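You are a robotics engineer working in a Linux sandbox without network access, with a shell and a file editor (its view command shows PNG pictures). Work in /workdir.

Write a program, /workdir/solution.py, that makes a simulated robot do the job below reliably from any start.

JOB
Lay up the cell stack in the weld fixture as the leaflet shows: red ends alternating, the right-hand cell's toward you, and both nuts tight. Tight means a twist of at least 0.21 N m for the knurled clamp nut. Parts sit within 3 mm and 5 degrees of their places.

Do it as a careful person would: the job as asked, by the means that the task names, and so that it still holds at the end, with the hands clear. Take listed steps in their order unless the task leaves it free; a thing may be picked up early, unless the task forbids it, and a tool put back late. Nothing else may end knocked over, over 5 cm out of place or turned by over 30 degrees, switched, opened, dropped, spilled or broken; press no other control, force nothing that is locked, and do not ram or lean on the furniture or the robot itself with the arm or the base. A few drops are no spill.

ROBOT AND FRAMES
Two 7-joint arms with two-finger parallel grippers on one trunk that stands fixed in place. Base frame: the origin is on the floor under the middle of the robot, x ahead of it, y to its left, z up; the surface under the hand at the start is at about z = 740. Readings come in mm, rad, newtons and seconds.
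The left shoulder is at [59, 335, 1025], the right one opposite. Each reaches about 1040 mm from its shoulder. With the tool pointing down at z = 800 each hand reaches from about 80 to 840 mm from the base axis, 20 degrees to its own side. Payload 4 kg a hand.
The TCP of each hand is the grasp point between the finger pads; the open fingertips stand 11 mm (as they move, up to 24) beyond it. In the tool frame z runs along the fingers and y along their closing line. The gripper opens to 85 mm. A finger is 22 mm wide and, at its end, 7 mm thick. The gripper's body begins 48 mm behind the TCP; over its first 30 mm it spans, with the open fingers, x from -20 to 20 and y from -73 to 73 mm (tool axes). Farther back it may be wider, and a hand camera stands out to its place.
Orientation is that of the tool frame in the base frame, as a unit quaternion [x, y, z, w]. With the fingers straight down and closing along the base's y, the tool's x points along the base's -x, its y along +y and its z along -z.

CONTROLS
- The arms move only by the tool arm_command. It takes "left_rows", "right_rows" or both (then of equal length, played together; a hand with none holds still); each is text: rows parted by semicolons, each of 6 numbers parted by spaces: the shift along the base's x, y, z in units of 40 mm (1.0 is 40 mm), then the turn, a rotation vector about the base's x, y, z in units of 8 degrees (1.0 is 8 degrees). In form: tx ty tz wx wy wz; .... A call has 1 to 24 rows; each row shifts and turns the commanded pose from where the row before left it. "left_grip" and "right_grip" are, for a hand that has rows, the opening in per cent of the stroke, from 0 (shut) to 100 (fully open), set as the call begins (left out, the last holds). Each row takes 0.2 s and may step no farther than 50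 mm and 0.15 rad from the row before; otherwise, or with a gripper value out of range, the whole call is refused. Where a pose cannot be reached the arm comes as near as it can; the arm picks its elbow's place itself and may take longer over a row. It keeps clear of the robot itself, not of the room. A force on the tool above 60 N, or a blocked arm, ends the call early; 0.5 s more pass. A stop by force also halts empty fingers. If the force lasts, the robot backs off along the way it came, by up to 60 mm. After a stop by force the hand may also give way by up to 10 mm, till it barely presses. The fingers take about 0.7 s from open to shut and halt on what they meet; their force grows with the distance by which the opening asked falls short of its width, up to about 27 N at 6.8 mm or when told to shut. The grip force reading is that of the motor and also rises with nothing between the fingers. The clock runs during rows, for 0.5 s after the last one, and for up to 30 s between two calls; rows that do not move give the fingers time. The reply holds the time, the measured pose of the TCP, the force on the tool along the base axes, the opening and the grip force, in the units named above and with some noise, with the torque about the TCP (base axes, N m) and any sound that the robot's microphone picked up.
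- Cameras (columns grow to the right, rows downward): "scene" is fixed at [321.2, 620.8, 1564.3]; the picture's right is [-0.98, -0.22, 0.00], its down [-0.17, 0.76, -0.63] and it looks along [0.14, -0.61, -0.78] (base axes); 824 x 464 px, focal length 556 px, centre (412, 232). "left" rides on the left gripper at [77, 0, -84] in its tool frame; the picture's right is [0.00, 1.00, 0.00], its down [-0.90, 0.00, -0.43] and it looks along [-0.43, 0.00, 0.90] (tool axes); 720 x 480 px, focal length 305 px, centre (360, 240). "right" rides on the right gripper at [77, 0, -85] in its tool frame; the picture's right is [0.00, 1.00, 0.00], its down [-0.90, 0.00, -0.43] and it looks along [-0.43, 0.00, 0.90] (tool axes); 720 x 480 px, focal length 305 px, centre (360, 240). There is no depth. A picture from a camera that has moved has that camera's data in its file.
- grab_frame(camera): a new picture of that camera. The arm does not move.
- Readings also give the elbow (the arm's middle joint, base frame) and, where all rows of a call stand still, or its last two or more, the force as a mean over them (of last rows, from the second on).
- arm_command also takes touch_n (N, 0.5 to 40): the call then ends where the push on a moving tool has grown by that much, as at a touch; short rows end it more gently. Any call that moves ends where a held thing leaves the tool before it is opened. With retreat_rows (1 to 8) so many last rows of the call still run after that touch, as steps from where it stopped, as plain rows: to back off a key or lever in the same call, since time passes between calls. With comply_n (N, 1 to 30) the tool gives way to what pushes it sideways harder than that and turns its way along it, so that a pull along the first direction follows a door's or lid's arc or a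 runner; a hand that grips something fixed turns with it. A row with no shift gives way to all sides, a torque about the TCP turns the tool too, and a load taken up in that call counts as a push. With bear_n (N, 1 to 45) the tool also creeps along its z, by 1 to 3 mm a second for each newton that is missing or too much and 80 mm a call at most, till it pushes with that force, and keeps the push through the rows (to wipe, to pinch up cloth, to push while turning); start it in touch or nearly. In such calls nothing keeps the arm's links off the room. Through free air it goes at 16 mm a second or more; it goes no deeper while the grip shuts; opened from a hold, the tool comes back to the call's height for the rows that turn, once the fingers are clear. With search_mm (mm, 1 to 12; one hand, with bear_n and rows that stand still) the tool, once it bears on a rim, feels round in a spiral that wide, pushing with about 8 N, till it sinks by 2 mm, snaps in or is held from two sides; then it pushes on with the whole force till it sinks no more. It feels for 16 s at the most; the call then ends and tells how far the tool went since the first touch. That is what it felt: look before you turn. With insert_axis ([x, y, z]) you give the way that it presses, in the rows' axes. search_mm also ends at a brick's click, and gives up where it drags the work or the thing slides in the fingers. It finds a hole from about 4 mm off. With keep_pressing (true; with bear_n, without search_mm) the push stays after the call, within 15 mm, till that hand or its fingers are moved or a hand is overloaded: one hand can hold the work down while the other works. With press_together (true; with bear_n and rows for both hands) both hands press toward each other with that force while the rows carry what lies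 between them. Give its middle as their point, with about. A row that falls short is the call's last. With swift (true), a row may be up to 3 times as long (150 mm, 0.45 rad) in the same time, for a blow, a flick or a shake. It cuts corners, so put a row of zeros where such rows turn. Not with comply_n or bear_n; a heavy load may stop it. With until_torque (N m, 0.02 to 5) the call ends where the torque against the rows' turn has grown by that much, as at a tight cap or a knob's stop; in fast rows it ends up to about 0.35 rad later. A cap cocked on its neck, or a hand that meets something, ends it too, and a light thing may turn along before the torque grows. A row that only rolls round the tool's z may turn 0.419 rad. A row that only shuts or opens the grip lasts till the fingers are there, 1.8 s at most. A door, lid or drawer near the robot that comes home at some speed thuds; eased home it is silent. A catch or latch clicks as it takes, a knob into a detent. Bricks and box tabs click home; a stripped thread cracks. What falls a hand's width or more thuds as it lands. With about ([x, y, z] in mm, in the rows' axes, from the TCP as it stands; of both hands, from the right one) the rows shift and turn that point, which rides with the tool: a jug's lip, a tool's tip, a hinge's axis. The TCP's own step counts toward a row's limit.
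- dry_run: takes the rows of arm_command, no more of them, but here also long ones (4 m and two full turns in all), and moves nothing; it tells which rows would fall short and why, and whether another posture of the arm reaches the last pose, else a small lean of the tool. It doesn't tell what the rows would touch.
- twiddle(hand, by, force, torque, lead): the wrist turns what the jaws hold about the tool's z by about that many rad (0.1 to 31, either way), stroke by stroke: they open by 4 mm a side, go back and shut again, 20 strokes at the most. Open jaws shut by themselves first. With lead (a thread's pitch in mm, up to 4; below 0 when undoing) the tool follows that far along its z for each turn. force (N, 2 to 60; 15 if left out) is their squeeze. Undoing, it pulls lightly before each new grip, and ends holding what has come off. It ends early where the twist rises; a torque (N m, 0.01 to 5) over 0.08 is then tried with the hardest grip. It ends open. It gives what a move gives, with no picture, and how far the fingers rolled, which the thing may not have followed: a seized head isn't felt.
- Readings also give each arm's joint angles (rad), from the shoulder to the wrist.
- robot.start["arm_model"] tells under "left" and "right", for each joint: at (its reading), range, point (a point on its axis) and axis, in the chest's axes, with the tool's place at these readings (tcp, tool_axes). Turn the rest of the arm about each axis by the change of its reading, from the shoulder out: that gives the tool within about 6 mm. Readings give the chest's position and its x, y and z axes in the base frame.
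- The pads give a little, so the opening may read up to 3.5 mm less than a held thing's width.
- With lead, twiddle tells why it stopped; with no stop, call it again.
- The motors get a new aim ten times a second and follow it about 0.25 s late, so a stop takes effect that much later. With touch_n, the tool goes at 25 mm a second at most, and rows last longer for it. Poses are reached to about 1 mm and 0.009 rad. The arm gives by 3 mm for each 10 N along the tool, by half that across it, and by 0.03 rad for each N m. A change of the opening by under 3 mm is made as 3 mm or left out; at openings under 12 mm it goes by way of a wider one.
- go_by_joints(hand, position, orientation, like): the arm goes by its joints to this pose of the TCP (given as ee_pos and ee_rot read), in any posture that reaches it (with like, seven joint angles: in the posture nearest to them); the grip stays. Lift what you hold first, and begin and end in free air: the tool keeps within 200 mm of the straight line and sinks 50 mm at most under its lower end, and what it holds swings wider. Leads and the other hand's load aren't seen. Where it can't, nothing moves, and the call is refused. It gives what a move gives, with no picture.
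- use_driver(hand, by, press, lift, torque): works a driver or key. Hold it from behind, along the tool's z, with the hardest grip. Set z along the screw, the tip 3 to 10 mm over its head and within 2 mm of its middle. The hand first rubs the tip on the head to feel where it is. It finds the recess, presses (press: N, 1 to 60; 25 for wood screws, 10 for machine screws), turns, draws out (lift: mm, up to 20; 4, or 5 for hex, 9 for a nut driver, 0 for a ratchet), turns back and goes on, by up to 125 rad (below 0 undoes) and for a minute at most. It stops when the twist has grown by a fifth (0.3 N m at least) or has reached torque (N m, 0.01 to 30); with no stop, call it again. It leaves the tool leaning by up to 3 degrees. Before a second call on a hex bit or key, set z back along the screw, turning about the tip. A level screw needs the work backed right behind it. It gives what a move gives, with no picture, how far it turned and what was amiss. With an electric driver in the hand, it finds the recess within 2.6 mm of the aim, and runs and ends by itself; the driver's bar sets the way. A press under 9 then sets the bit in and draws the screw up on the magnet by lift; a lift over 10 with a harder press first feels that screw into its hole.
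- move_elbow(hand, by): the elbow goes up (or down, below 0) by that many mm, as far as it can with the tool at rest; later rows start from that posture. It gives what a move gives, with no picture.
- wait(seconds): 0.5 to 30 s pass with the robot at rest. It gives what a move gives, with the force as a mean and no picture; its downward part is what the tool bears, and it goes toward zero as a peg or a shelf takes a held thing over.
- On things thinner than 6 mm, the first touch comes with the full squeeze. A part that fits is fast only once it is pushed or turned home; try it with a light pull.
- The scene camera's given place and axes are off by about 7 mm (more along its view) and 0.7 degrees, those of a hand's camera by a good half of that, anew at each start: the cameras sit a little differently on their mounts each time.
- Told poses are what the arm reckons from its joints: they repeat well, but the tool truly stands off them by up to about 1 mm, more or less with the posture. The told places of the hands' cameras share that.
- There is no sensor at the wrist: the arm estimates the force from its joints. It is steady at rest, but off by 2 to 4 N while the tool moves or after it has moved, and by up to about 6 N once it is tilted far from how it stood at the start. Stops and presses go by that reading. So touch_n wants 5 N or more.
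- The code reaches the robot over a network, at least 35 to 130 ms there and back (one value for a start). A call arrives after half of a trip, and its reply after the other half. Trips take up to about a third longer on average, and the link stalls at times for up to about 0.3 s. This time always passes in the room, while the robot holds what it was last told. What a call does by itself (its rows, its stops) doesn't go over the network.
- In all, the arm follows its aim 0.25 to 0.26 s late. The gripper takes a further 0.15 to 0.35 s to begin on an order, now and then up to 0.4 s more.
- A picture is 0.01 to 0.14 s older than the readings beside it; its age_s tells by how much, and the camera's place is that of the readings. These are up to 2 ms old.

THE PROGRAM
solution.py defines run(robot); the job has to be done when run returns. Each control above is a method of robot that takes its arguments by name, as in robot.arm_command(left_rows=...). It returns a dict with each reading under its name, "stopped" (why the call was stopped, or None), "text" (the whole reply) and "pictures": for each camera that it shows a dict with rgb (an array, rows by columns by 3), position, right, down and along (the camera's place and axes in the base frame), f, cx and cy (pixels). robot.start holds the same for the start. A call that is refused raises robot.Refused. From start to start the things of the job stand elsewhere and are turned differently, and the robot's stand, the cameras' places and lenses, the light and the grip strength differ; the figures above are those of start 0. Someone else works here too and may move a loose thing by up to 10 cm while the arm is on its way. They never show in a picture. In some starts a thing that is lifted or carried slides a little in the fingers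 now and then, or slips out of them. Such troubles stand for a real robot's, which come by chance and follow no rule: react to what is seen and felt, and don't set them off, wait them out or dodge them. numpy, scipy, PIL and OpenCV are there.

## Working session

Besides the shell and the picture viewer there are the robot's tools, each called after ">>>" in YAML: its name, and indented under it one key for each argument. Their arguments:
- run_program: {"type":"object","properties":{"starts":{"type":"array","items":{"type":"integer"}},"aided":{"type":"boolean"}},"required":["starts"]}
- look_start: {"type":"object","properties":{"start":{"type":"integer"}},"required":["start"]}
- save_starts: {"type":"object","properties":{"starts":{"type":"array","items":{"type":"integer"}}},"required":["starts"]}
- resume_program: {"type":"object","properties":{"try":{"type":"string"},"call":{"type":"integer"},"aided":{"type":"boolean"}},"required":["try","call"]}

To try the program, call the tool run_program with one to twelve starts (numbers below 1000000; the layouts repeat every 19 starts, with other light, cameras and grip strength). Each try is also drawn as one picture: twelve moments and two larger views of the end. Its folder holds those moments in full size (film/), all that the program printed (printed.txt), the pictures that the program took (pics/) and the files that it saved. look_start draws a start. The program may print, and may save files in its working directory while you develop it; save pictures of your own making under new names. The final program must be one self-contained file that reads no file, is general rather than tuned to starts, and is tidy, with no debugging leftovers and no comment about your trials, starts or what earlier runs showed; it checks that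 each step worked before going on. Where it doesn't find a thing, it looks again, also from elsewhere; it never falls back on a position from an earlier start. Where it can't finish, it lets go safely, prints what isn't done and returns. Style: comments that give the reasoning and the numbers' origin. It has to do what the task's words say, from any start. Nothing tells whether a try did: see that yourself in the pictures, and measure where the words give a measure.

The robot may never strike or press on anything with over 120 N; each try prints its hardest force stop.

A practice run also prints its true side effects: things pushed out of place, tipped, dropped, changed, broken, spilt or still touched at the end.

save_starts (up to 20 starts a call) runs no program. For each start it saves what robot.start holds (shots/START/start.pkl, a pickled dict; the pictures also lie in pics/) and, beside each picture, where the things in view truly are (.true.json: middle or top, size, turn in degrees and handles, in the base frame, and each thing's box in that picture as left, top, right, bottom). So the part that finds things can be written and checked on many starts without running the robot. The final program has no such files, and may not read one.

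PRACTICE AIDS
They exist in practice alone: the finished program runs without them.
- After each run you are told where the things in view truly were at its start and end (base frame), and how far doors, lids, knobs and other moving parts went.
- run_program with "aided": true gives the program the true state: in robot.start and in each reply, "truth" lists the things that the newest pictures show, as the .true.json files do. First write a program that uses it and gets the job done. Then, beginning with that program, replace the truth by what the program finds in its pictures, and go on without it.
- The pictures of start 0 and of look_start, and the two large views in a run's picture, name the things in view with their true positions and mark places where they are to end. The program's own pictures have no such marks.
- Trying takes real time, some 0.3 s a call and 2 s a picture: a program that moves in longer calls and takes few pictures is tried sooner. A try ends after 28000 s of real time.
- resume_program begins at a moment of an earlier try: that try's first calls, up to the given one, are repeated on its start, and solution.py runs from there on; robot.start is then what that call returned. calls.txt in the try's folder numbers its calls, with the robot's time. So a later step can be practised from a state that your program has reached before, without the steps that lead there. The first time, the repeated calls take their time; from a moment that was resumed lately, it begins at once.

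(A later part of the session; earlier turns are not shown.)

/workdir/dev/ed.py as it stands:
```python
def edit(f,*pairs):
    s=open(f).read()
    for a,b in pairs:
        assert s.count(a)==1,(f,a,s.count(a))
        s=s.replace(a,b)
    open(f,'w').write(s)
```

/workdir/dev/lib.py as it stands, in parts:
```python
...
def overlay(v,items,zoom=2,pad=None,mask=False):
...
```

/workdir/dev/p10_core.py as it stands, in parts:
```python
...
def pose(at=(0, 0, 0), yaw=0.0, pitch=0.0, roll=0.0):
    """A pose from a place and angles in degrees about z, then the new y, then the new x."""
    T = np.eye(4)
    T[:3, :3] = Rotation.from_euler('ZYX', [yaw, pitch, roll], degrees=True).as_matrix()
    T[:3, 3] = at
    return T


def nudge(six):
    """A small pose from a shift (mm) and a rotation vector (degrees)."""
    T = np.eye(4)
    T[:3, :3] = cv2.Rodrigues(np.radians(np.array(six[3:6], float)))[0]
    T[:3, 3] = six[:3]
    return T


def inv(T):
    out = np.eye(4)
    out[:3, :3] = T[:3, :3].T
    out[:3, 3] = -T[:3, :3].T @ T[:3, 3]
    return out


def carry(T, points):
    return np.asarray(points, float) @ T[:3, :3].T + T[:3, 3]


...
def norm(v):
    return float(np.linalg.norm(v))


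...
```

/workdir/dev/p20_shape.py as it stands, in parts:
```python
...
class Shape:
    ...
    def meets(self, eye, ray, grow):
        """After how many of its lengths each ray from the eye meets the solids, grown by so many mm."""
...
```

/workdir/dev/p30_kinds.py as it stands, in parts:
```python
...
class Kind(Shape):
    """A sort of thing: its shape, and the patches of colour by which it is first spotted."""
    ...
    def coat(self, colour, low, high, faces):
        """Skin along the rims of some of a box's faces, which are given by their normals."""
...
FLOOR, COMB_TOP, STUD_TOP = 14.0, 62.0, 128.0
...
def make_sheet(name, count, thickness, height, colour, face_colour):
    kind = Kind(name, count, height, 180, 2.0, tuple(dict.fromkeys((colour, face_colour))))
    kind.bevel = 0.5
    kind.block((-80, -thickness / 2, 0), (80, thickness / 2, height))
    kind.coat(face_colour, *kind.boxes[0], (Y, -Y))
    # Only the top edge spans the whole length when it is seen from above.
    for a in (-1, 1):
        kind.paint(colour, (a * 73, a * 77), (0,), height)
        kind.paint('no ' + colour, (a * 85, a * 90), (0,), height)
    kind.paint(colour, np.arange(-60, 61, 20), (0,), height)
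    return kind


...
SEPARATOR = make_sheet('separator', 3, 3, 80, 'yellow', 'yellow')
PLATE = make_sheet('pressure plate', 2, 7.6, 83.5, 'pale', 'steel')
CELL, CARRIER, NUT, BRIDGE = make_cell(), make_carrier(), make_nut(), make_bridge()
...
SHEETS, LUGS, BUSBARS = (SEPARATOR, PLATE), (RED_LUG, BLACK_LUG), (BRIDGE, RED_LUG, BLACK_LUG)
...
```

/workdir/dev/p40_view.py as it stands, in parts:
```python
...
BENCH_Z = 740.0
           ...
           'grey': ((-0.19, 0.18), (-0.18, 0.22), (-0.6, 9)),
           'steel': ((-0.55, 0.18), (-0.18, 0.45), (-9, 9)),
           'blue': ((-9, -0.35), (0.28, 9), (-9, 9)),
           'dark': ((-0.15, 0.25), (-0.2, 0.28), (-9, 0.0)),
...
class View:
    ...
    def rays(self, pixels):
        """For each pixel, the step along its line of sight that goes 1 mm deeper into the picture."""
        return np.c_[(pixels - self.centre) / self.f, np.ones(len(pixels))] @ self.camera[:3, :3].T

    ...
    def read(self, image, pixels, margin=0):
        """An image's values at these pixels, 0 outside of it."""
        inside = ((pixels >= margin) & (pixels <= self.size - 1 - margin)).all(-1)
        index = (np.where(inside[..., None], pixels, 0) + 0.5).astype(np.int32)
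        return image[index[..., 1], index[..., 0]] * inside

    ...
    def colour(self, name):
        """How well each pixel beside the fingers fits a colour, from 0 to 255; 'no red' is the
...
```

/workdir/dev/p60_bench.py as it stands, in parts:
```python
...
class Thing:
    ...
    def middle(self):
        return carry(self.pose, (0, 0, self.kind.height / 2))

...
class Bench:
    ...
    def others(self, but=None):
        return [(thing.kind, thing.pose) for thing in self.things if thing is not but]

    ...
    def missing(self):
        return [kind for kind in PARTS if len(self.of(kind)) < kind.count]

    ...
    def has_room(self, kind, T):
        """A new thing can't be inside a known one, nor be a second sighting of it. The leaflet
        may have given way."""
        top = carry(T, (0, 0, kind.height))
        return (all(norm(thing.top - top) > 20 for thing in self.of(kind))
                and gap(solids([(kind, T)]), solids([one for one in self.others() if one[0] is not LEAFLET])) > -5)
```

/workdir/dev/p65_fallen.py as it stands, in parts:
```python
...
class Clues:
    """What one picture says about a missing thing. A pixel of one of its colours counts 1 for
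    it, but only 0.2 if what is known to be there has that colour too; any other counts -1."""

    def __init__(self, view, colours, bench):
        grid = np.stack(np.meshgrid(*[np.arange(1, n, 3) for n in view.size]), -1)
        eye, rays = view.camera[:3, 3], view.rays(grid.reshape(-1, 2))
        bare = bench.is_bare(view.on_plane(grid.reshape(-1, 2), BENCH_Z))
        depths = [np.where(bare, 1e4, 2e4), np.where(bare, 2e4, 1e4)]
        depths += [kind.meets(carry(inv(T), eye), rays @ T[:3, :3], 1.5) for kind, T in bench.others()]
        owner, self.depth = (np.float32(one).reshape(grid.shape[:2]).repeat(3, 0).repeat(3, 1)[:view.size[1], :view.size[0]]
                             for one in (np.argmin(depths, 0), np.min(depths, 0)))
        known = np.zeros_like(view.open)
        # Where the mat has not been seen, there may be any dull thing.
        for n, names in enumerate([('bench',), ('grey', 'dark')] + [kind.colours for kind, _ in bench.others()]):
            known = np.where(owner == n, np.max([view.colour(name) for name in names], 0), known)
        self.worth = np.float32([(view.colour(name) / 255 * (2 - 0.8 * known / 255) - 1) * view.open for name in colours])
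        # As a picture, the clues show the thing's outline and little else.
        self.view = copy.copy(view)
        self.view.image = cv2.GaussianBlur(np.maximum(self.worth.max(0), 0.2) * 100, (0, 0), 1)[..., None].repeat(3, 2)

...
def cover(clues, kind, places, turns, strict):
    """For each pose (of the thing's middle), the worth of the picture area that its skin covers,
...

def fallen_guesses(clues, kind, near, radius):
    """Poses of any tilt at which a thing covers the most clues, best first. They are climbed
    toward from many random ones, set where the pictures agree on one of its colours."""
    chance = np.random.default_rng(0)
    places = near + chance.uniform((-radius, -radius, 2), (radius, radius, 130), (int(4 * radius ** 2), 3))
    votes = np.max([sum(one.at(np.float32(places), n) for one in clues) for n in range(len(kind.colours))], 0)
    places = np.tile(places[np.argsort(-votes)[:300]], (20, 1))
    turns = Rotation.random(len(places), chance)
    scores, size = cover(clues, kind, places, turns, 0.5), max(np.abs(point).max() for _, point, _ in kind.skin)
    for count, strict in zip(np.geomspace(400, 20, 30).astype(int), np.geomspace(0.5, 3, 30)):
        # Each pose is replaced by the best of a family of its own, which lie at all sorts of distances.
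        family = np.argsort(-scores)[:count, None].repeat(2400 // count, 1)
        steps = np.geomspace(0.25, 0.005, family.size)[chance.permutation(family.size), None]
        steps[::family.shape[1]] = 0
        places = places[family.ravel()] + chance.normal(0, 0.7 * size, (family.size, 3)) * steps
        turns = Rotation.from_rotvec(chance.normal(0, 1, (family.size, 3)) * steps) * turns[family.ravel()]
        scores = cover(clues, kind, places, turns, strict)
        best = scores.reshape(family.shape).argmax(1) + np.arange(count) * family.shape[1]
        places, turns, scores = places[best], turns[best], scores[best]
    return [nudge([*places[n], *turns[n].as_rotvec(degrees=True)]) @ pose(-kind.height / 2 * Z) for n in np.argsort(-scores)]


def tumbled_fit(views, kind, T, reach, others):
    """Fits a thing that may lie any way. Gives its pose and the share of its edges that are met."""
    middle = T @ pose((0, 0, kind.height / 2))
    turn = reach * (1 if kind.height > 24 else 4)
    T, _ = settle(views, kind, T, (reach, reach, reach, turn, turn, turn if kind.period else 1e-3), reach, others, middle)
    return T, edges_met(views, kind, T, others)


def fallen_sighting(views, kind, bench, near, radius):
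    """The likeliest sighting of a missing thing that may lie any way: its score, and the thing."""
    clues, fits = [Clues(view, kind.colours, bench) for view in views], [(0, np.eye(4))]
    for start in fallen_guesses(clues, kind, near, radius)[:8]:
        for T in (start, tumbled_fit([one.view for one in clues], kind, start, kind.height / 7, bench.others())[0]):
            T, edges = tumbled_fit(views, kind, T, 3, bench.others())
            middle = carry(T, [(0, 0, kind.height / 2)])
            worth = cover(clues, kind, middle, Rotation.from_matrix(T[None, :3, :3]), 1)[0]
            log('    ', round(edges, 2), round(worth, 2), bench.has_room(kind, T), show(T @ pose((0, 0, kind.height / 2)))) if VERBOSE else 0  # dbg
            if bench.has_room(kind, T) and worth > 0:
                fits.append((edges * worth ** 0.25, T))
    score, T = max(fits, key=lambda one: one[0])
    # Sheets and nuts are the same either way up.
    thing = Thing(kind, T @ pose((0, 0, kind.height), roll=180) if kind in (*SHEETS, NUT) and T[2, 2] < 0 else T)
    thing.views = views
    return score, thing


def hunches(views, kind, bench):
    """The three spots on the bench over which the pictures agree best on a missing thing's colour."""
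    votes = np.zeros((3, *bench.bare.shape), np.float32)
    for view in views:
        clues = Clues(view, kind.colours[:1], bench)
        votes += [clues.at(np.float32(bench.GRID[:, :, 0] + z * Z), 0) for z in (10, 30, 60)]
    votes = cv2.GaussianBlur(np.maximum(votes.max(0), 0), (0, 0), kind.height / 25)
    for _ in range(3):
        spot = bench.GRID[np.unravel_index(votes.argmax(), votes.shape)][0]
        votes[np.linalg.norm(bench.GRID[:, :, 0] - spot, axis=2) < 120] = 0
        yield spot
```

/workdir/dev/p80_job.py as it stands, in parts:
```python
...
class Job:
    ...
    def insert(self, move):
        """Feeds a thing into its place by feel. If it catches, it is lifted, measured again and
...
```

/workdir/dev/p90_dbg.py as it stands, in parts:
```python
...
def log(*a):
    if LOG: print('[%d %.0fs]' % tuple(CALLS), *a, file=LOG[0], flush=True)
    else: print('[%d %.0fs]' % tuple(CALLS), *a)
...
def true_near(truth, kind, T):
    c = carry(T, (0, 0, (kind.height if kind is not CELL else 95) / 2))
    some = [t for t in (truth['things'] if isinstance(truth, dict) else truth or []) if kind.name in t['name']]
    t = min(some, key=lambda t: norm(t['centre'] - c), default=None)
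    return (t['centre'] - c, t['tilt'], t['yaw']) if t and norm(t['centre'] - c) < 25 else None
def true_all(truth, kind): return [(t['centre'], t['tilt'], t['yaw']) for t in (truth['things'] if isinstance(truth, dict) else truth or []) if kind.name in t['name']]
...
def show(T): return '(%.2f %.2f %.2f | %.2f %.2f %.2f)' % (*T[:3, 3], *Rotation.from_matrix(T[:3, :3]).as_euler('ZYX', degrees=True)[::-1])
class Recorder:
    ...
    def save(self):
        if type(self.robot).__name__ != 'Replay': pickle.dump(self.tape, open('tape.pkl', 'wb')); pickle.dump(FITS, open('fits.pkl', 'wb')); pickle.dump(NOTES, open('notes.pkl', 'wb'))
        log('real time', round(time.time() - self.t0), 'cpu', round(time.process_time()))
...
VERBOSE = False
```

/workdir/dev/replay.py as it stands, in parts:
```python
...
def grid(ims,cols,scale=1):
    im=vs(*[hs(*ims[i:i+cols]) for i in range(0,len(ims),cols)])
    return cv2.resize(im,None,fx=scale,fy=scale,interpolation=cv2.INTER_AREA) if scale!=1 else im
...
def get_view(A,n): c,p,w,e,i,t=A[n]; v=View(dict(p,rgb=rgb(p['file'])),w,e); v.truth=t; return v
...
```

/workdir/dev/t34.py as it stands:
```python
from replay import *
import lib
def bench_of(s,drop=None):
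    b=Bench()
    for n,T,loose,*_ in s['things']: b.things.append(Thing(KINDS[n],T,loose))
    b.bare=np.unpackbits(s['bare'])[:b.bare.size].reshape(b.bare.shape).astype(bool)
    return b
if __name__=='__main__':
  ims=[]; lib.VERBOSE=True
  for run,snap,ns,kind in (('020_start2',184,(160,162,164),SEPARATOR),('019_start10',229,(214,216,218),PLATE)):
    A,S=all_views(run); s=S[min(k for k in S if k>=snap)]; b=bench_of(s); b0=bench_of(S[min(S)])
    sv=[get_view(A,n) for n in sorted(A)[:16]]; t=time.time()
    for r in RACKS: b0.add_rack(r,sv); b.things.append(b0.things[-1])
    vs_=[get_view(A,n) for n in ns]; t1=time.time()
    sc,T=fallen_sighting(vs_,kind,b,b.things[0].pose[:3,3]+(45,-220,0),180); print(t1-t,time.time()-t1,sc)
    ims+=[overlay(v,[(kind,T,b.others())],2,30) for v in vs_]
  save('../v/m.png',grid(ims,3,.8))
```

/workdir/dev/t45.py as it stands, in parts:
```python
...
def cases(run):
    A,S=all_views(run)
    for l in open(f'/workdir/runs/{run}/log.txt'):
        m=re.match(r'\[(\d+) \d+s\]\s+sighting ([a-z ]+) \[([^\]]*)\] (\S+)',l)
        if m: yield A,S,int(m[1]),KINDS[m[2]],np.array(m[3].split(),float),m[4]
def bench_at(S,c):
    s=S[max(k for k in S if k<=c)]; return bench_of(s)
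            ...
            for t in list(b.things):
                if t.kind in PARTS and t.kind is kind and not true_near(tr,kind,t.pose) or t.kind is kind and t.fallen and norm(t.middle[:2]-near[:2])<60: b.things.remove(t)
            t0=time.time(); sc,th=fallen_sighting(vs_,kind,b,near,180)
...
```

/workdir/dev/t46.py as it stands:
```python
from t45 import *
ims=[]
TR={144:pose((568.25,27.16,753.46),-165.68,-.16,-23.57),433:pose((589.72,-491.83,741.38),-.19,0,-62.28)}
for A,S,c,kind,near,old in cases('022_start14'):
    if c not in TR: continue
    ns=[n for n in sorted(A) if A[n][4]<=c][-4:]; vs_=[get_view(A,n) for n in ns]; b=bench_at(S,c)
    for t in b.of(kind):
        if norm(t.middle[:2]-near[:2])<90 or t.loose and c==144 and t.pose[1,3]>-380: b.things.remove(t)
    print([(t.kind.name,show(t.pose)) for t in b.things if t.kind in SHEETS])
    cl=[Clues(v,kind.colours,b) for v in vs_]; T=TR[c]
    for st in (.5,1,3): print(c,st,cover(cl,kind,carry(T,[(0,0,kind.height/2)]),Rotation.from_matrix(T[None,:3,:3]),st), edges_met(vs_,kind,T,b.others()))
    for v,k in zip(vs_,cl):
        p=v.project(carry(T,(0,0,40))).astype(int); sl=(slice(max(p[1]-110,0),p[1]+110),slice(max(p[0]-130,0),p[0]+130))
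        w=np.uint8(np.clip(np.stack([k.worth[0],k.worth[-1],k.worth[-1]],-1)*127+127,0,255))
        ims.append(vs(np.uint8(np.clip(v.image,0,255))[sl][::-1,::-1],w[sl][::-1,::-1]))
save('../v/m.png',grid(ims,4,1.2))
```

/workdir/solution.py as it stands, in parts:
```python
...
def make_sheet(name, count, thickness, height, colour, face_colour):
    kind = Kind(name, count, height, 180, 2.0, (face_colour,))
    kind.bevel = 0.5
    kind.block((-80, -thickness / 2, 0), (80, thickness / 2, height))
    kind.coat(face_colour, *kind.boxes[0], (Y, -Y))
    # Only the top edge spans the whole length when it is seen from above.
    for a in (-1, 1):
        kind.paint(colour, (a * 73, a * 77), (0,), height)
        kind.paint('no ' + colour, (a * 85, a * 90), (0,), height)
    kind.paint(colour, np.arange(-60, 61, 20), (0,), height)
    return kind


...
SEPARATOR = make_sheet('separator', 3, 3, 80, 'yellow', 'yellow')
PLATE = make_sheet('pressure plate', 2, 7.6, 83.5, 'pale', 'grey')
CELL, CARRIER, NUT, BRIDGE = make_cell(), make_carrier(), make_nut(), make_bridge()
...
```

View /workdir/v/m.png

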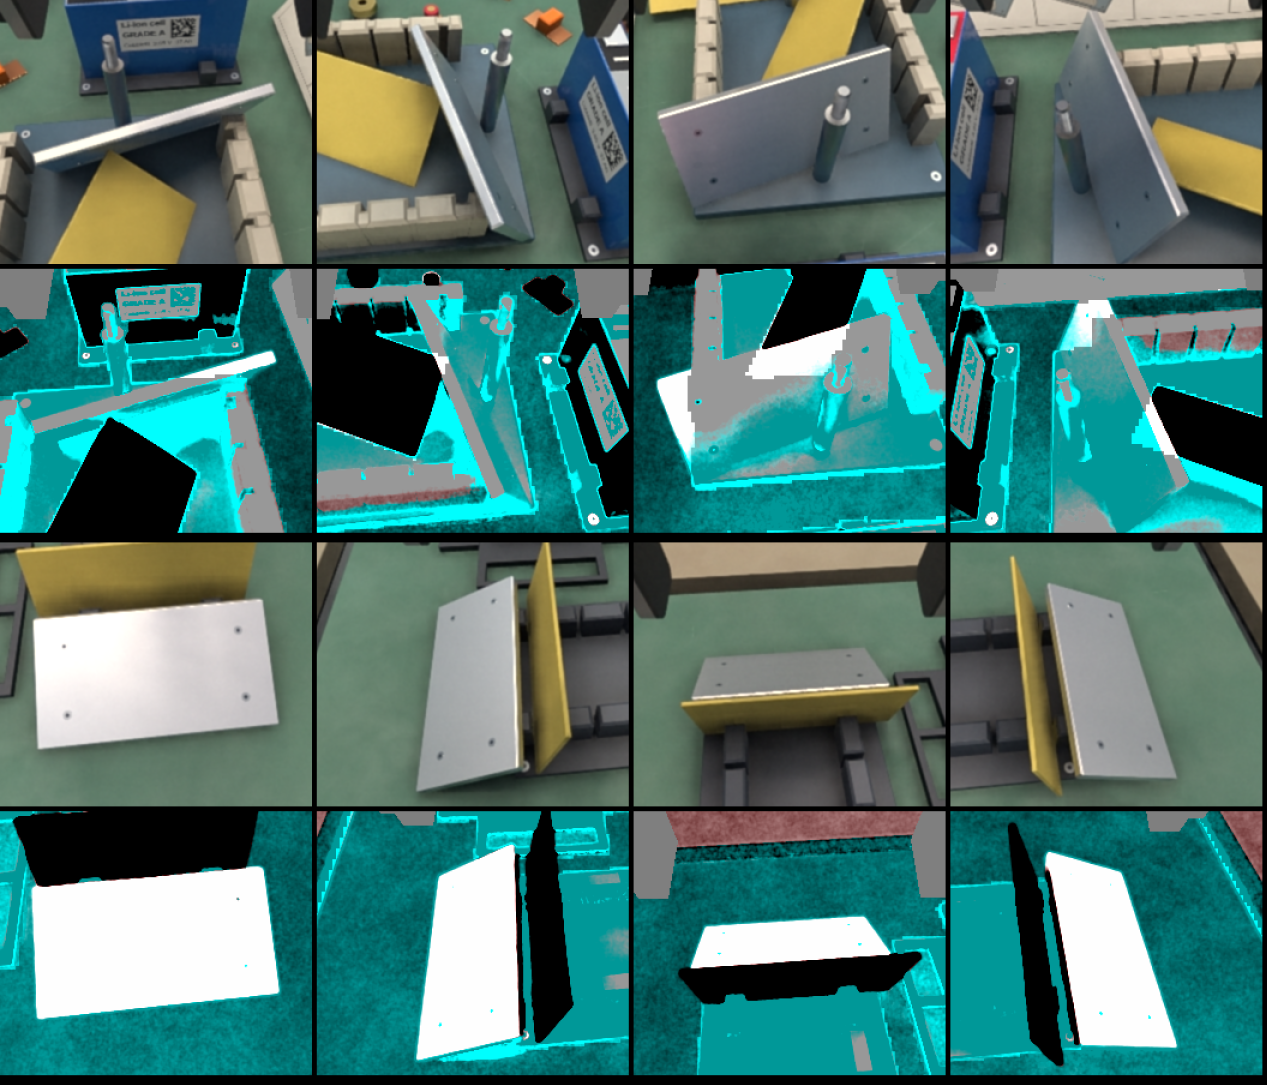

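```bash
cd /workdir/dev; python3 - <<'E'
from ed import edit
edit('p40_view.py',("           'steel': ((-0.55, 0.18), (-0.18, 0.45), (-9, 9)),\n",""))
edit('p30_kinds.py',("kind = Kind(name, count, height, 180, 2.0, tuple(dict.fromkeys((colour, face_colour))))","kind = Kind(name, count, height, 180, 2.0, (face_colour,))"),
("'pale', 'steel')","'pale', 'grey')"),
("kind.coat(face_colour, *kind.boxes[0], (Y, -Y))","kind.coat(face_colour, *kind.boxes[0], (Y, -Y) if thickness < 5 else (X, -X, Y, -Y, Z, -Z))"))
edit('p65_fallen.py',
('''    it, but only 0.2 if what is known to be there has that colour too; any other counts -1."""

    def __init__(self, view, colours, bench):
''','''    it, but only 0.2 if what is known to be there has that colour too. Any other counts -1, save
    those of another missing thing, and the fixture's floor as a steel plate mirrors it."""

    def __init__(self, view, kind, bench):
'''),
('''        depths += [kind.meets(carry(inv(T), eye), rays @ T[:3, :3], 1.5) for kind, T in bench.others()]
''','''        depths += [other.meets(carry(inv(T), eye), rays @ T[:3, :3], 1.5) for other, T in bench.others()]
        floor = depths[2] * rays[:, 2] < BENCH_Z + FLOOR + 1 - eye[2]       # the fixture is the first thing
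        depths.insert(2, np.where(floor, depths[2], np.inf))
'''),
('''[('bench',), ('grey', 'dark')] + [kind.colours for kind, _ in bench.others()]''','''[('bench',), ('grey', 'dark'), ('slate',)] + [other.colours for other, _ in bench.others()]'''),
('''        self.worth = np.float32([(view.colour(name) / 255 * (2 - 0.8 * known / 255) - 1) * view.open for name in colours])
''','''        excused = [other.colours[0] for other in bench.missing() if other is not kind] + ['slate'] * (kind is PLATE)
        least = np.max([0 * view.open] + [view.colour(name) for name in excused], 0)
        self.worth = np.float32([(np.maximum(view.colour(name) * (2 - 0.8 * known / 255), least) / 255 - 1) * view.open
                                 for name in kind.colours])
'''),
("Clues(view, kind.colours, bench) for view","Clues(view, kind, bench) for view"),
("Clues(view, kind.colours[:1], bench)","Clues(view, kind, bench)"))
E
sed -i 's/Clues(v,kind.colours,b)/Clues(v,kind,b)/' t46.py; python3 t45.py plate 022_start14
```

```text
022_start14 144 pressure plate [583.29  -0.  ] old 0.1 new 0.36 (568.52 26.65 753.32 | -23.76 0.07 -165.81) (array([-0.6 , -1.32,  1.47]), 24, -76.0) 11s
022_start14 177 pressure plate [638.  28.] old 0.3 new 0.37 (568.23 27.07 753.47 | -23.52 -0.09 -165.66) (array([-0.42, -1.95,  1.24]), 24, -76.0) 10s
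022_start14 186 pressure plate [572.49  11.01] old 0.28 new 0.25 (561.24 24.97 753.19 | 23.40 -1.93 14.64) (array([7.82, 0.4 , 1.51]), 24, -76.0) 10s
022_start14 195 pressure plate [ 714. -108.] old 0.1 new 0.35 (567.75 27.61 753.06 | -23.94 -0.34 -165.63) (array([-0.18, -2.25,  1.78]), 24, -76.0) 9s
022_start14 204 pressure plate [450. -40.] old 0.11 new 0.40 (568.55 27.42 753.73 | -23.76 0.05 -165.62) (array([-0.69, -2.12,  1.05]), 24, -76.0) 11s
022_start14 235 pressure plate [638.  28.] old 0.32 new 0.39 (568.18 27.12 753.41 | 23.70 0.06 14.35) (array([-0.38, -1.87,  1.36]), 24, -76.0) 11s
022_start14 254 pressure plate [573.92   6.45] old 0.3 new 0.37 (565.99 25.97 753.42 | -24.08 0.19 -165.56) (array([-1.11, -0.44,  1.47]), 24, -75.0) 10s
022_start14 263 pressure plate [570.13   9.45] old 0.1 new 0.36 (565.91 26.06 753.46 | -24.01 0.12 -165.55) (array([-1.08, -0.59,  1.4 ]), 24, -75.0) 10s
022_start14 296 pressure plate [634.  28.] old 0.29 new 0.36 (565.70 26.81 753.74 | 24.20 -0.01 14.52) (array([-0.98, -1.24,  1.18]), 24, -75.0) 10s
022_start14 305 pressure plate [569.95  10.22] old 0 new 0.00 (0.00 0.00 0.00 | 0.00 0.00 0.00) None 9s
022_start14 314 pressure plate [450. -68.] old 0.1 new 0.38 (565.90 26.77 753.69 | -24.15 -0.05 -165.35) (array([-1.25, -1.25,  1.21]), 24, -75.0) 10s
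022_start14 323 pressure plate [ 714. -112.] old 0.12 new 0.00 (0.00 0.00 0.00 | 0.00 0.00 0.00) None 9s
022_start14 354 pressure plate [634.  28.] old 0.27 new 0.34 (565.46 27.05 753.53 | -24.40 0.01 -165.33) (array([-0.82, -1.37,  1.45]), 24, -75.0) 10s
022_start14 363 pressure plate [569.79  10.36] old 0 new 0.35 (565.62 26.74 753.40 | -24.01 -0.15 -165.41) (array([-1.  , -1.32,  1.46]), 24, -75.0) 11s
022_start14 372 pressure plate [522. 300.] old 0.09 new 0.10 (571.82 46.40 804.28 | -40.75 5.90 0.09) None 9s
022_start14 382 pressure plate [ 394. -344.] old 0.11 new 0.07 (510.07 -155.74 877.74 | -62.40 -3.10 -62.72) None 7s
022_start14 405 pressure plate [ 591.6 -405. ] old 0.53 new 0.50 (592.50 -416.90 775.04 | 44.76 0.10 179.90) (array([0.5 , 0.5 , 1.32]), 45, -90.0) 10s
022_start14 433 pressure plate [ 592.9  -387.91] old 0.49 new 0.18 (867.70 -442.75 780.90 | -53.59 24.46 56.82) None 10s
```

```bash
cd /workdir/dev; python3 - <<'E'
from ed import edit
edit('p65_fallen.py',
('''        family = np.argsort(-scores)[:count, None].repeat(2400 // count, 1)
''','''        family = leaders(places, scores, count)[:, None].repeat(2400 // count, 1)
'''),
('''for n in np.argsort(-scores)]
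''','''for n in leaders(places, scores, 10)]
'''),
('''def fallen_guesses(''','''def leaders(places, scores, count):
    """The numbers of the best few, of which no more than about a third are from one spot."""
    order = np.argsort(-scores)[:6 * count]
    near = np.linalg.norm(places[order, None] - places[order], axis=2) < 40
    return order[np.argsort(np.tril(near, -1).sum(1) > count / 3, kind='stable')[:count]]


def fallen_guesses('''),
("fallen_guesses(clues, kind, near, radius)[:8]","fallen_guesses(clues, kind, near, radius)"))
E
python3 t45.py plate 022_start14 | cut -c1-170 & python3 t45.py separator 022_start14 022_start0 022_start15 022_start16 022_start17 022_start9 > /tmp/o2; wait; cat /tmp/o2 | cut -c1-170
```

```text
022_start14 144 pressure plate [583.29  -0.  ] old 0.1 new 0.09 (646.59 52.34 783.00 | 33.20 -15.91 10.57) None 16s
022_start14 177 pressure plate [638.  28.] old 0.3 new 0.37 (568.25 27.18 753.42 | -23.61 -0.14 -165.67) (array([-0.48, -2.01,  1.32]), 24, -76.0) 15s
022_start14 186 pressure plate [572.49  11.01] old 0.28 new 0.17 (609.30 30.48 750.23 | -18.52 -0.36 -165.42) None 15s
022_start14 195 pressure plate [ 714. -108.] old 0.1 new 0.21 (552.44 15.38 749.63 | -18.07 -0.06 -165.59) (array([16.29,  6.15,  3.67]), 24, -76.0) 14s
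022_start14 204 pressure plate [450. -40.] old 0.11 new 0.40 (568.55 27.43 753.73 | -23.76 0.05 -165.62) (array([-0.69, -2.12,  1.05]), 24, -76.0) 15s
022_start14 235 pressure plate [638.  28.] old 0.32 new 0.39 (568.18 27.12 753.42 | -23.70 -0.06 -165.66) (array([-0.38, -1.87,  1.35]), 24, -76.0) 15s
022_start14 254 pressure plate [573.92   6.45] old 0.3 new 0.15 (633.47 52.04 757.97 | 30.76 0.85 14.66) None 15s
022_start14 263 pressure plate [570.13   9.45] old 0.1 new 0.00 (0.00 0.00 0.00 | 0.00 0.00 0.00) None 16s
022_start14 296 pressure plate [634.  28.] old 0.29 new 0.36 (565.65 26.87 753.66 | 24.27 -0.01 14.54) (array([-0.95, -1.26,  1.28]), 24, -75.0) 15s
022_start14 305 pressure plate [569.95  10.22] old 0 new 0.36 (565.79 26.59 753.62 | 24.01 0.10 14.56) (array([-1.12, -1.16,  1.24]), 24, -75.0) 16s
022_start14 314 pressure plate [450. -68.] old 0.1 new 0.38 (565.92 26.77 753.65 | 24.14 0.05 14.64) (array([-1.27, -1.26,  1.25]), 24, -75.0) 13s
022_start14 323 pressure plate [ 714. -112.] old 0.12 new 0.33 (565.33 27.12 753.25 | -24.33 -0.19 -165.55) (array([-0.74, -1.49,  1.71]), 24, -75.0) 12s
022_start14 354 pressure plate [634.  28.] old 0.27 new 0.34 (565.44 26.95 753.43 | -24.32 -0.01 -165.34) (array([-0.8 , -1.32,  1.52]), 24, -75.0) 12s
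022_start14 363 pressure plate [569.79  10.36] old 0 new 0.16 (640.55 55.60 758.79 | 30.72 -0.02 15.03) None 11s
022_start14 372 pressure plate [522. 300.] old 0.09 new 0.10 (586.37 79.52 809.45 | -41.45 17.03 -14.99) None 11s
022_start14 382 pressure plate [ 394. -344.] old 0.11 new 0.05 (511.93 -154.07 874.24 | -60.93 -0.85 -60.82) None 9s
022_start14 405 pressure plate [ 591.6 -405. ] old 0.53 new 0.50 (592.51 -416.91 775.03 | -44.76 -0.08 -0.10) (array([0.48, 0.51, 1.33]), 45, -90.0) 13s
022_start14 433 pressure plate [ 592.9  -387.91] old 0.49 new 0.17 (834.77 -447.72 799.14 | -55.53 30.01 42.42) None 9s
022_start14 84 separator [ 590.91 -131.65] old 0.54 new 0.55 (617.70 -167.47 757.07 | 68.86 6.25 0.57) (array([-0.64,  0.76,  1.59]), 69, -105.0) 13s
022_start14 93 separator [ 619.63 -204.39] old 0.52 new 0.54 (617.81 -167.29 756.83 | 68.45 6.47 0.65) (array([-0.89,  0.47,  1.57]), 69, -105.0) 13s
022_start14 117 separator [512.39 -64.05] old 0.53 new 0.53 (564.63 -106.04 753.76 | 55.90 0.09 -115.40) (array([-0.7 , -0.14,  0.82]), 56, -25.0) 13s
022_start14 424 separator [ 592.49 -363.9 ] old 0.49 new 0.50 (586.15 -408.32 744.71 | 14.63 0.19 179.92) (array([-0.04,  0.22,  1.59]), 15, -90.0) 14s
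022_start14 442 separator [ 586.04 -398.24] old 0.52 new 0.52 (586.14 -408.61 744.80 | 14.68 0.15 179.95) (array([-0.05,  0.47,  1.5 ]), 15, -90.0) 16s
022_start0 59 separator [ 618.4  -273.68] old 0.37 new 0.00 (0.00 0.00 0.00 | 0.00 0.00 0.00) None 13s
022_start0 143 separator [ 596.58 -114.59] old 0.54 new 0.54 (612.65 -98.24 772.32 | -77.97 -12.81 137.31) (array([0.52, 0.25, 1.55]), 102, 0.0) 14s
022_start15 62 separator [481.19  34.57] old 0.54 new 0.54 (459.79 104.01 780.00 | -85.81 18.85 -168.42) (array([0.12, 1.26, 1.23]), 94, -180.0) 14s
022_start16 60 separator [ 590.  -215.6] old 0.53 new 0.53 (645.15 -144.50 754.77 | 79.87 10.16 5.76) (array([-0.34,  0.56,  0.31]), 100, 51.0) 13s
022_start17 61 separator [ 482.92 -165.64] old 0.55 new 0.55 (413.80 -186.61 755.28 | -89.61 -0.08 -60.08) (array([-0.47, -0.34, -0.55]), 90, 30.0) 14s
022_start9 61 separator [634.41 -55.45] old 0.55 new 0.55 (660.66 -67.08 754.08 | 56.87 0.09 -68.32) (array([-0.55, -0.52,  0.06]), 58, -158.0) 13s
022_start9 85 separator [634.63 -29.43] old 0.5 new 0.54 (630.74 -104.38 800.42 | -88.76 -2.65 -1.88) (array([-1.01, -0.59,  0.72]), 89, -159.0) 12s
```

```bash
cd /workdir/dev; cat > t46.py <<'E'
from t45 import *
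ims=[]; lib.VERBOSE=True
for run,cc in [a.split(':') for a in sys.argv[1:]]:
  for A,S,c,kind,near,old in cases(run):
    if c!=int(cc): continue
    ns=[n for n in sorted(A) if A[n][4]<=c][-4:]; vs_=[get_view(A,n) for n in ns]; b=bench_at(S,c)
    tr=vs_[-1].truth; tr=tr['things'] if isinstance(tr,dict) else tr
    for t in list(b.things):
        if t.kind is kind and (not true_near(tr,kind,t.pose) or t.fallen and norm(t.middle[:2]-near[:2])<60): b.things.remove(t)
    print([(t.kind.name,show(t.pose)) for t in b.things if t.kind in SHEETS],true_all(tr,kind))
    cl=[Clues(v,kind,b) for v in vs_]; sc,th=fallen_sighting(vs_,kind,b,near,180)
    for v,k in zip(vs_,cl):
        w=np.uint8(np.clip(np.stack([k.worth[0],k.worth[-1],k.worth[-1]],-1)*127+127,0,255))
        ims.append(vs(overlay(v,[(kind,th.pose,b.others())],1),w[::-1,::-1]))
save('../v/m.png',grid(ims,4,.5))
E
python3 t46.py 022_start0:59 022_start14:433
```

```text
[('separator', '(642.11 -377.56 745.65 | 0.11 -0.45 0.42)'), ('separator', '(641.46 -414.96 744.64 | -1.78 -0.22 0.04)'), ('pressure plate', '(641.81 -455.04 744.23 | -0.28 -0.18 0.03)'), ('pressure plate', '(642.09 -295.59 745.20 | -0.46 -0.24 0.23)')] [([631.0, -336.0, 785.0], 75, -90.0), ([642.0, -377.0, 786.0], 4, -90.0), ([642.0, -414.0, 786.0], 2, -90.0)]
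[0 0s]      0.16 0.21 False (628.70 -340.99 770.97 | -53.66 2.93 -2.06)
[0 0s]      0.28 0.15 False (629.50 -335.03 779.30 | -60.94 2.96 -1.53)
[0 0s]      0.14 0.22 False (628.22 -340.04 767.02 | 51.30 -1.90 176.49)
[0 0s]      0.26 0.06 False (629.09 -328.55 778.24 | 74.91 -4.36 -178.24)
[0 0s]      0.14 0.17 False (633.01 -339.39 772.02 | 56.50 7.95 -173.68)
[0 0s]      0.29 0.12 False (631.42 -331.08 782.00 | 69.62 2.28 -177.36)
[0 0s]      0.19 0.2 False (628.82 -334.63 777.18 | -45.35 7.11 0.80)
[0 0s]      0.24 0.12 False (631.46 -332.95 786.61 | -61.44 4.81 -1.77)
[0 0s]      0.13 0.19 False (633.67 -383.00 769.51 | 70.94 1.19 -174.51)
[0 0s]      0.12 0.18 False (633.39 -378.31 771.86 | 72.28 0.21 -175.65)
[0 0s]      0.04 0.14 False (656.98 -369.77 796.16 | -85.91 22.97 102.98)
[0 0s]      0.09 0.09 False (654.71 -368.84 804.46 | -98.56 20.26 102.42)
[0 0s]      0.04 0.15 False (659.93 -377.91 786.75 | -77.24 22.34 97.26)
[0 0s]      0.06 0.09 False (654.03 -362.83 795.38 | -84.91 36.59 102.89)
[0 0s]      0.05 0.14 False (607.93 -374.21 796.46 | 43.15 -2.15 93.55)
[0 0s]      0.05 0.13 False (609.59 -373.92 792.38 | 33.96 -2.12 93.76)
[0 0s]      0.08 0.12 False (653.14 -380.01 806.60 | -94.87 15.15 115.67)
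[0 0s]      0.08 0.1 False (651.58 -378.13 806.78 | -106.23 18.35 125.94)
[0 0s]      0.09 0.13 False (615.38 -377.44 811.73 | 68.00 -9.82 99.90)
[0 0s]      0.07 0.12 False (617.33 -373.99 816.32 | 80.68 -4.06 91.41)
[('pressure plate', '(589.72 -491.83 741.38 | -62.28 0.01 -0.19)')] [([569.0, 9.0, 793.0], 24, -75.0), ([590.0, -455.0, 762.0], 63, -90.0)]
[0 0s]      0.27 0.05 True (822.07 -415.11 814.13 | -135.52 -36.54 -128.04)
[0 0s]      0.29 -0.01 True (821.66 -411.11 805.16 | -141.53 -34.93 -128.86)
[0 0s]      0.35 0.04 True (826.64 -412.89 820.33 | 122.44 31.69 44.69)
[0 0s]      0.37 0.04 True (820.28 -414.34 819.60 | 124.47 30.01 42.42)
[0 0s]      0.28 0.05 True (821.78 -443.78 809.94 | -40.74 -30.19 106.44)
[0 0s]      0.3 0.04 True (826.39 -445.35 811.94 | -39.46 -31.34 104.51)
[0 0s]      0.23 0.04 True (845.20 -443.65 818.34 | 15.85 -21.97 -86.06)
[0 0s]      0.22 0.03 True (851.11 -443.55 809.63 | -0.95 -16.09 -79.84)
[0 0s]      0.24 0.04 True (815.60 -458.66 849.47 | -162.18 -40.46 -82.00)
[0 0s]      0.24 0.03 True (811.68 -459.62 849.67 | -166.58 -44.73 -79.68)
[0 0s]      0.25 0.04 True (784.62 -437.36 839.44 | -129.27 -41.29 -132.14)
[0 0s]      0.24 0.04 True (796.05 -429.25 829.19 | -132.06 -40.25 -131.27)
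[0 0s]      0.19 0.04 True (836.25 -372.31 838.99 | -31.58 11.32 48.25)
[0 0s]      0.23 0.03 True (839.28 -369.50 840.74 | -43.87 13.91 55.31)
[0 0s]      0.23 0.03 True (784.17 -413.65 848.67 | 134.38 -49.37 114.05)
[0 0s]      0.18 0.02 True (783.52 -416.26 843.67 | 143.73 -47.86 111.08)
[0 0s]      0.23 0.03 True (805.15 -376.85 853.50 | 147.89 -20.85 87.60)
[0 0s]      0.23 0.03 True (810.83 -374.45 850.72 | 144.68 -23.26 96.24)
[0 0s]      0.2 0.03 True (781.42 -399.97 856.90 | -144.57 40.79 -65.00)
[0 0s]      0.21 0.02 True (780.26 -398.37 853.67 | -155.91 38.21 -75.97)
```

View /workdir/v/m.png

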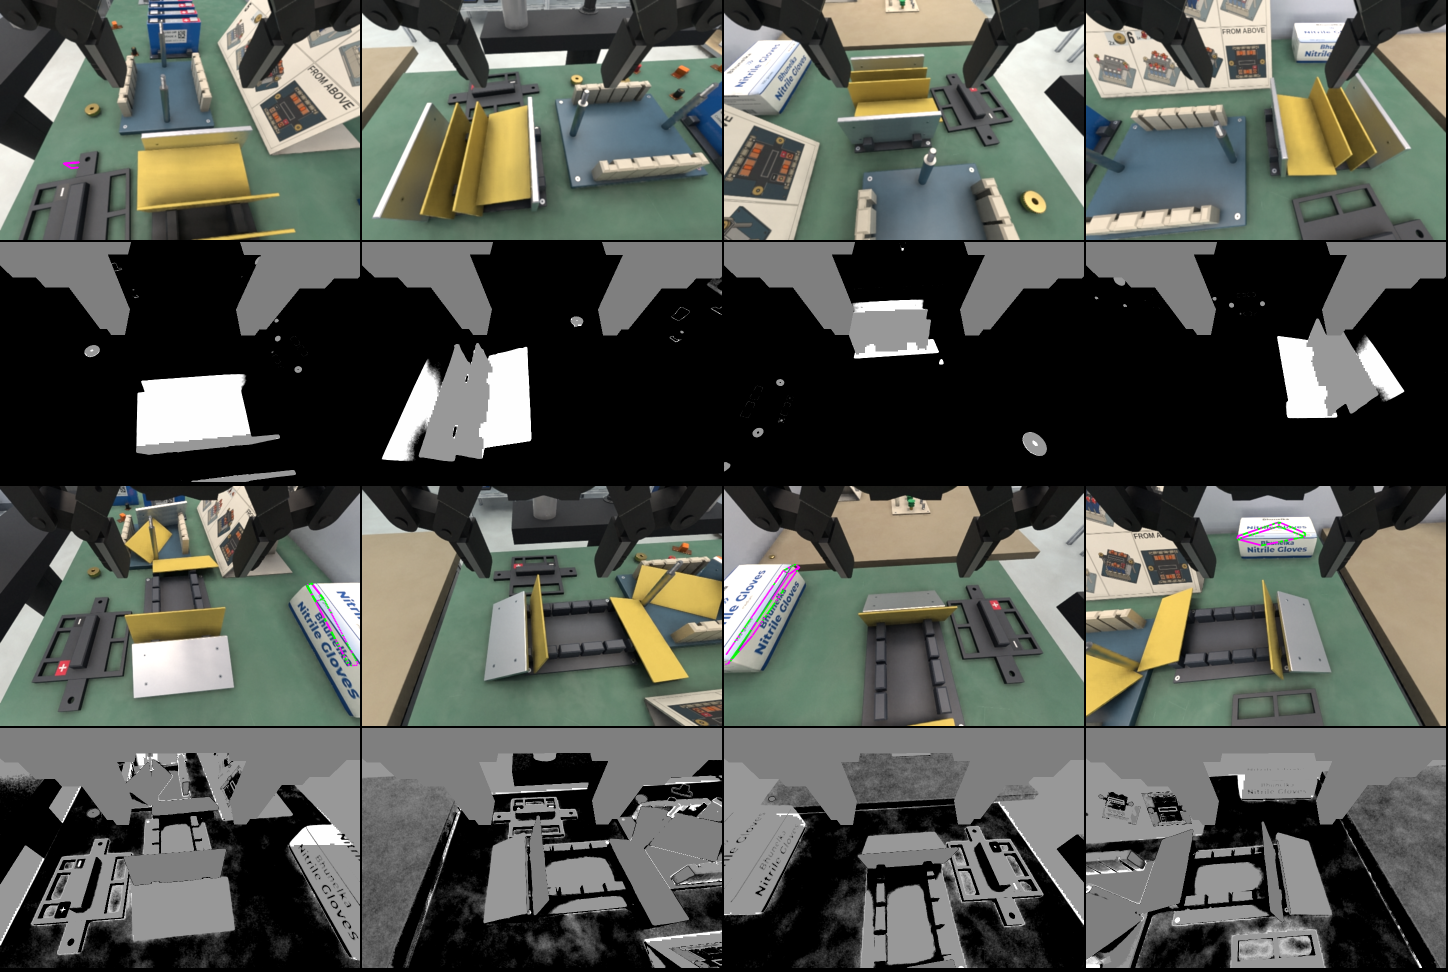

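```bash
cd /workdir/dev; python3 - <<'E'
from ed import edit
edit('p65_fallen.py',
('''[other.colours for other, _ in bench.others()]''','''[
                other.colours + ('yellow',) * (other is PLATE) for other, _ in bench.others()]'''),
)
s=open('p65_fallen.py').read()
a=s.index('def fallen_sighting'); b=s.index('    # Sheets and nuts are the same')
s=s[:a]+'''def fallen_sighting(views, kind, bench, near, radius):
    """The likeliest sighting of a missing thing that may lie any way: its score, and the thing."""
    clues, fits = [Clues(view, kind, bench) for view in views], []
    middle, chance = pose(kind.height / 2 * Z), np.random.default_rng(0)

    def rate(start, reach):
        T, edges = tumbled_fit(views, kind, start, reach, bench.others())
        worth = cover(clues, kind, (T @ middle)[None, :3, 3], Rotation.from_matrix(T[None, :3, :3]), 1)[0]
        log('    ', round(edges, 2), round(worth, 2), bench.has_room(kind, T), show(T @ middle)) if VERBOSE else 0  # dbg
        fits.append((edges * max(worth, 0) ** 0.25 * (1 if bench.has_room(kind, T) else 0.4), T))
        fits.sort(key=lambda one: -one[0])

    for start in fallen_guesses(clues, kind, near, radius):
        rate(start, 3)
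        rate(tumbled_fit([one.view for one in clues], kind, start, kind.height / 7, bench.others())[0], 3)
    # Colours leave the pose rather open where they are those of the background, so edges have to tell.
    for n in range(60):
        if not 0.05 < fits[0][0] < 0.45:
            break
        step = chance.normal(0, (*kind.height / np.array([5, 16, 12]), 8, 3, 3))
        rate(fits[n % 4][1] @ middle @ nudge(step) @ inv(middle), 3 + kind.height / 20)
    score, T = fits[0]
'''+s[b:]
open('p65_fallen.py','w').write(s)
edit('t45.py',("t.kind is kind and t.fallen and norm(t.middle[:2]-near[:2])<60","t.kind is kind and t.fallen and norm(t.middle[:2]-near[:2])<75"))
E
python3 t45.py plate 022_start14 | cut -c1-170 & python3 t45.py separator 022_start14 022_start0 022_start15 022_start16 022_start17 022_start9 > /tmp/o2; wait; cat /tmp/o2 | cut -c1-170
```

```text
022_start14 144 pressure plate [583.29  -0.  ] old 0.1 new 0.36 (568.53 26.63 753.30 | 23.74 -0.08 14.18) (array([-0.59, -1.32,  1.48]), 24, -76.0) 31s
022_start14 177 pressure plate [638.  28.] old 0.3 new 0.37 (568.19 27.13 753.62 | -23.56 -0.13 -165.65) (array([-0.41, -1.98,  1.11]), 24, -76.0) 31s
022_start14 186 pressure plate [572.49  11.01] old 0.28 new 0.38 (568.31 27.30 753.55 | -23.78 -0.02 -165.65) (array([-0.5 , -2.  ,  1.24]), 24, -76.0) 30s
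022_start14 195 pressure plate [ 714. -108.] old 0.1 new 0.35 (567.93 27.78 752.97 | -24.01 -0.22 -165.68) (array([-0.27, -2.36,  1.9 ]), 24, -76.0) 27s
022_start14 204 pressure plate [450. -40.] old 0.11 new 0.40 (568.55 27.43 753.73 | -23.76 0.05 -165.62) (array([-0.7 , -2.12,  1.06]), 24, -76.0) 30s
022_start14 235 pressure plate [638.  28.] old 0.32 new 0.39 (568.20 27.09 753.45 | -23.67 -0.05 -165.65) (array([-0.38, -1.86,  1.31]), 24, -76.0) 28s
022_start14 254 pressure plate [573.92   6.45] old 0.3 new 0.15 (636.90 52.41 758.07 | 30.83 -1.04 13.23) None 28s
022_start14 263 pressure plate [570.13   9.45] old 0.1 new 0.36 (565.94 25.99 753.51 | -23.94 0.11 -165.56) (array([-1.1 , -0.57,  1.33]), 24, -75.0) 27s
022_start14 296 pressure plate [634.  28.] old 0.29 new 0.36 (565.65 26.87 753.66 | 24.27 -0.01 14.54) (array([-0.95, -1.26,  1.28]), 24, -75.0) 29s
022_start14 305 pressure plate [569.95  10.22] old 0 new 0.37 (565.88 26.52 753.72 | 23.94 0.06 14.55) (array([-1.17, -1.14,  1.12]), 24, -75.0) 28s
022_start14 314 pressure plate [450. -68.] old 0.1 new 0.38 (565.96 26.80 753.65 | 24.15 -0.13 14.60) (array([-1.18, -1.25,  1.25]), 24, -75.0) 26s
022_start14 323 pressure plate [ 714. -112.] old 0.12 new 0.33 (565.33 27.12 753.25 | -24.33 -0.19 -165.55) (array([-0.74, -1.49,  1.71]), 24, -75.0) 23s
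022_start14 354 pressure plate [634.  28.] old 0.27 new 0.34 (565.42 26.89 753.41 | -24.31 -0.02 -165.36) (array([-0.78, -1.27,  1.54]), 24, -75.0) 29s
022_start14 363 pressure plate [569.79  10.36] old 0 new 0.16 (631.57 44.36 756.37 | 23.69 -2.58 15.63) None 27s
022_start14 372 pressure plate [522. 300.] old 0.09 new 0.11 (609.81 76.23 793.71 | -24.64 10.34 -14.19) None 20s
022_start14 382 pressure plate [ 394. -344.] old 0.11 new 0.09 (537.54 -191.89 877.46 | -80.34 2.69 -61.25) None 14s
022_start14 405 pressure plate [ 591.6 -405. ] old 0.53 new 0.50 (592.51 -416.91 775.03 | -44.76 -0.08 -0.10) (array([0.48, 0.51, 1.33]), 45, -90.0) 11s
022_start14 433 pressure plate [ 592.9  -387.91] old 0.49 new 0.43 (589.69 -491.84 741.21 | 61.93 -0.03 179.74) (array([ 0.13, -0.  ,  1.14]), 63, -90.0) 18s
022_start14 84 separator [ 590.91 -131.65] old 0.54 new 0.51 (617.71 -167.41 757.25 | -69.22 -6.20 -179.40) (array([-0.64,  0.79,  1.64]), 69, -105.0) 13s
022_start14 93 separator [ 619.63 -204.39] old 0.52 new 0.51 (617.80 -167.29 756.88 | -68.63 -6.48 -179.33) (array([-0.88,  0.52,  1.64]), 69, -105.0) 11s
022_start14 117 separator [512.39 -64.05] old 0.53 new 0.53 (564.63 -106.04 753.76 | -55.90 -0.09 64.59) (array([-0.7 , -0.14,  0.82]), 56, -25.0) 12s
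022_start14 424 separator [ 592.49 -363.9 ] old 0.49 new 0.50 (586.15 -408.32 744.71 | 14.63 0.19 179.92) (array([-0.04,  0.22,  1.59]), 15, -90.0) 15s
022_start14 442 separator [ 586.04 -398.24] old 0.52 new 0.50 (586.15 -408.62 744.83 | -14.70 -0.16 -0.05) (array([-0.05,  0.47,  1.48]), 15, -90.0) 12s
022_start0 59 separator [ 618.4  -273.68] old 0.37 new 0.05 (628.07 -411.92 760.49 | 72.06 -0.92 177.66) (array([12.18, -3.09, 13.19]), 4, -90.0) 13s
022_start0 143 separator [ 596.58 -114.59] old 0.54 new 0.54 (612.64 -98.24 772.33 | -77.98 -12.81 137.31) (array([0.53, 0.25, 1.55]), 102, 0.0) 12s
022_start15 62 separator [481.19  34.57] old 0.54 new 0.54 (459.80 104.01 779.94 | 85.73 -18.85 11.59) (array([0.13, 1.26, 1.24]), 94, -180.0) 14s
022_start16 60 separator [ 590.  -215.6] old 0.53 new 0.53 (645.15 -144.52 754.72 | -79.74 -10.17 -174.24) (array([-0.35,  0.55,  0.27]), 100, 51.0) 12s
022_start17 61 separator [ 482.92 -165.64] old 0.55 new 0.55 (413.80 -186.62 755.28 | -89.61 -0.08 -60.08) (array([-0.47, -0.34, -0.55]), 90, 30.0) 14s
022_start9 61 separator [634.41 -55.45] old 0.55 new 0.55 (660.66 -67.08 754.08 | 56.87 0.10 -68.32) (array([-0.54, -0.51,  0.06]), 58, -158.0) 12s
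022_start9 85 separator [634.63 -29.43] old 0.5 new 0.54 (630.74 -104.38 800.42 | -88.76 -2.65 -1.88) (array([-1.01, -0.59,  0.72]), 89, -159.0) 12s
```

```bash
cd /workdir/dev; python3 t46.py 022_start0:59 | head -40
```

```text
[('separator', '(642.11 -377.56 745.65 | 0.11 -0.45 0.42)'), ('separator', '(641.46 -414.96 744.64 | -1.78 -0.22 0.04)'), ('pressure plate', '(641.81 -455.04 744.23 | -0.28 -0.18 0.03)'), ('pressure plate', '(642.09 -295.59 745.20 | -0.46 -0.24 0.23)')] [([631.0, -336.0, 785.0], 75, -90.0), ([642.0, -377.0, 786.0], 4, -90.0), ([642.0, -414.0, 786.0], 2, -90.0)]
[0 0s]      0.15 0.19 False (628.56 -342.42 769.44 | -54.25 2.29 -2.37)
[0 0s]      0.15 0.17 False (628.92 -341.08 770.93 | -55.76 1.35 -3.08)
[0 0s]      0.16 0.2 False (629.84 -375.68 771.90 | -70.57 0.91 -2.22)
[0 0s]      0.15 0.17 False (628.93 -373.42 771.28 | -68.57 1.39 -3.95)
[0 0s]      0.14 0.21 False (629.68 -377.45 770.34 | 68.02 -1.17 177.66)
[0 0s]      0.19 0.17 False (629.82 -373.91 772.81 | 72.06 -0.92 177.66)
[0 0s]      0.11 0.2 False (634.92 -384.74 764.27 | 68.61 2.81 -175.53)
[0 0s]      0.17 0.2 False (629.92 -376.41 772.14 | 71.89 -0.76 178.02)
[0 0s]      0.17 0.14 False (629.84 -324.09 761.08 | 61.62 0.75 0.58)
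[0 0s]      0.2 0.11 False (627.30 -329.28 767.47 | 74.64 4.99 1.49)
[0 0s]      0.04 0.12 False (607.48 -393.15 793.33 | 81.75 11.51 88.94)
[0 0s]      0.05 0.08 False (600.77 -385.35 782.77 | 73.55 14.22 82.04)
[0 0s]      0.07 0.09 False (666.06 -370.33 798.94 | -5.83 -8.21 -50.68)
[0 0s]      0.07 0.08 False (667.16 -363.30 803.30 | 1.00 -9.01 -49.04)
[0 0s]      0.06 0.1 False (679.58 -386.48 781.98 | -47.88 -3.65 94.07)
[0 0s]      0.09 0.06 False (677.37 -380.44 802.87 | -57.20 2.54 91.63)
[0 0s]      0.08 0.1 False (632.51 -352.77 763.98 | -49.20 -1.43 4.73)
[0 0s]      0.13 0.16 False (635.45 -350.19 766.69 | -63.28 -5.44 2.63)
[0 0s]      0.13 0.19 False (633.12 -384.02 770.77 | 74.20 2.08 -173.84)
[0 0s]      0.11 0.18 False (635.63 -374.80 771.84 | 68.00 2.66 -168.28)
```

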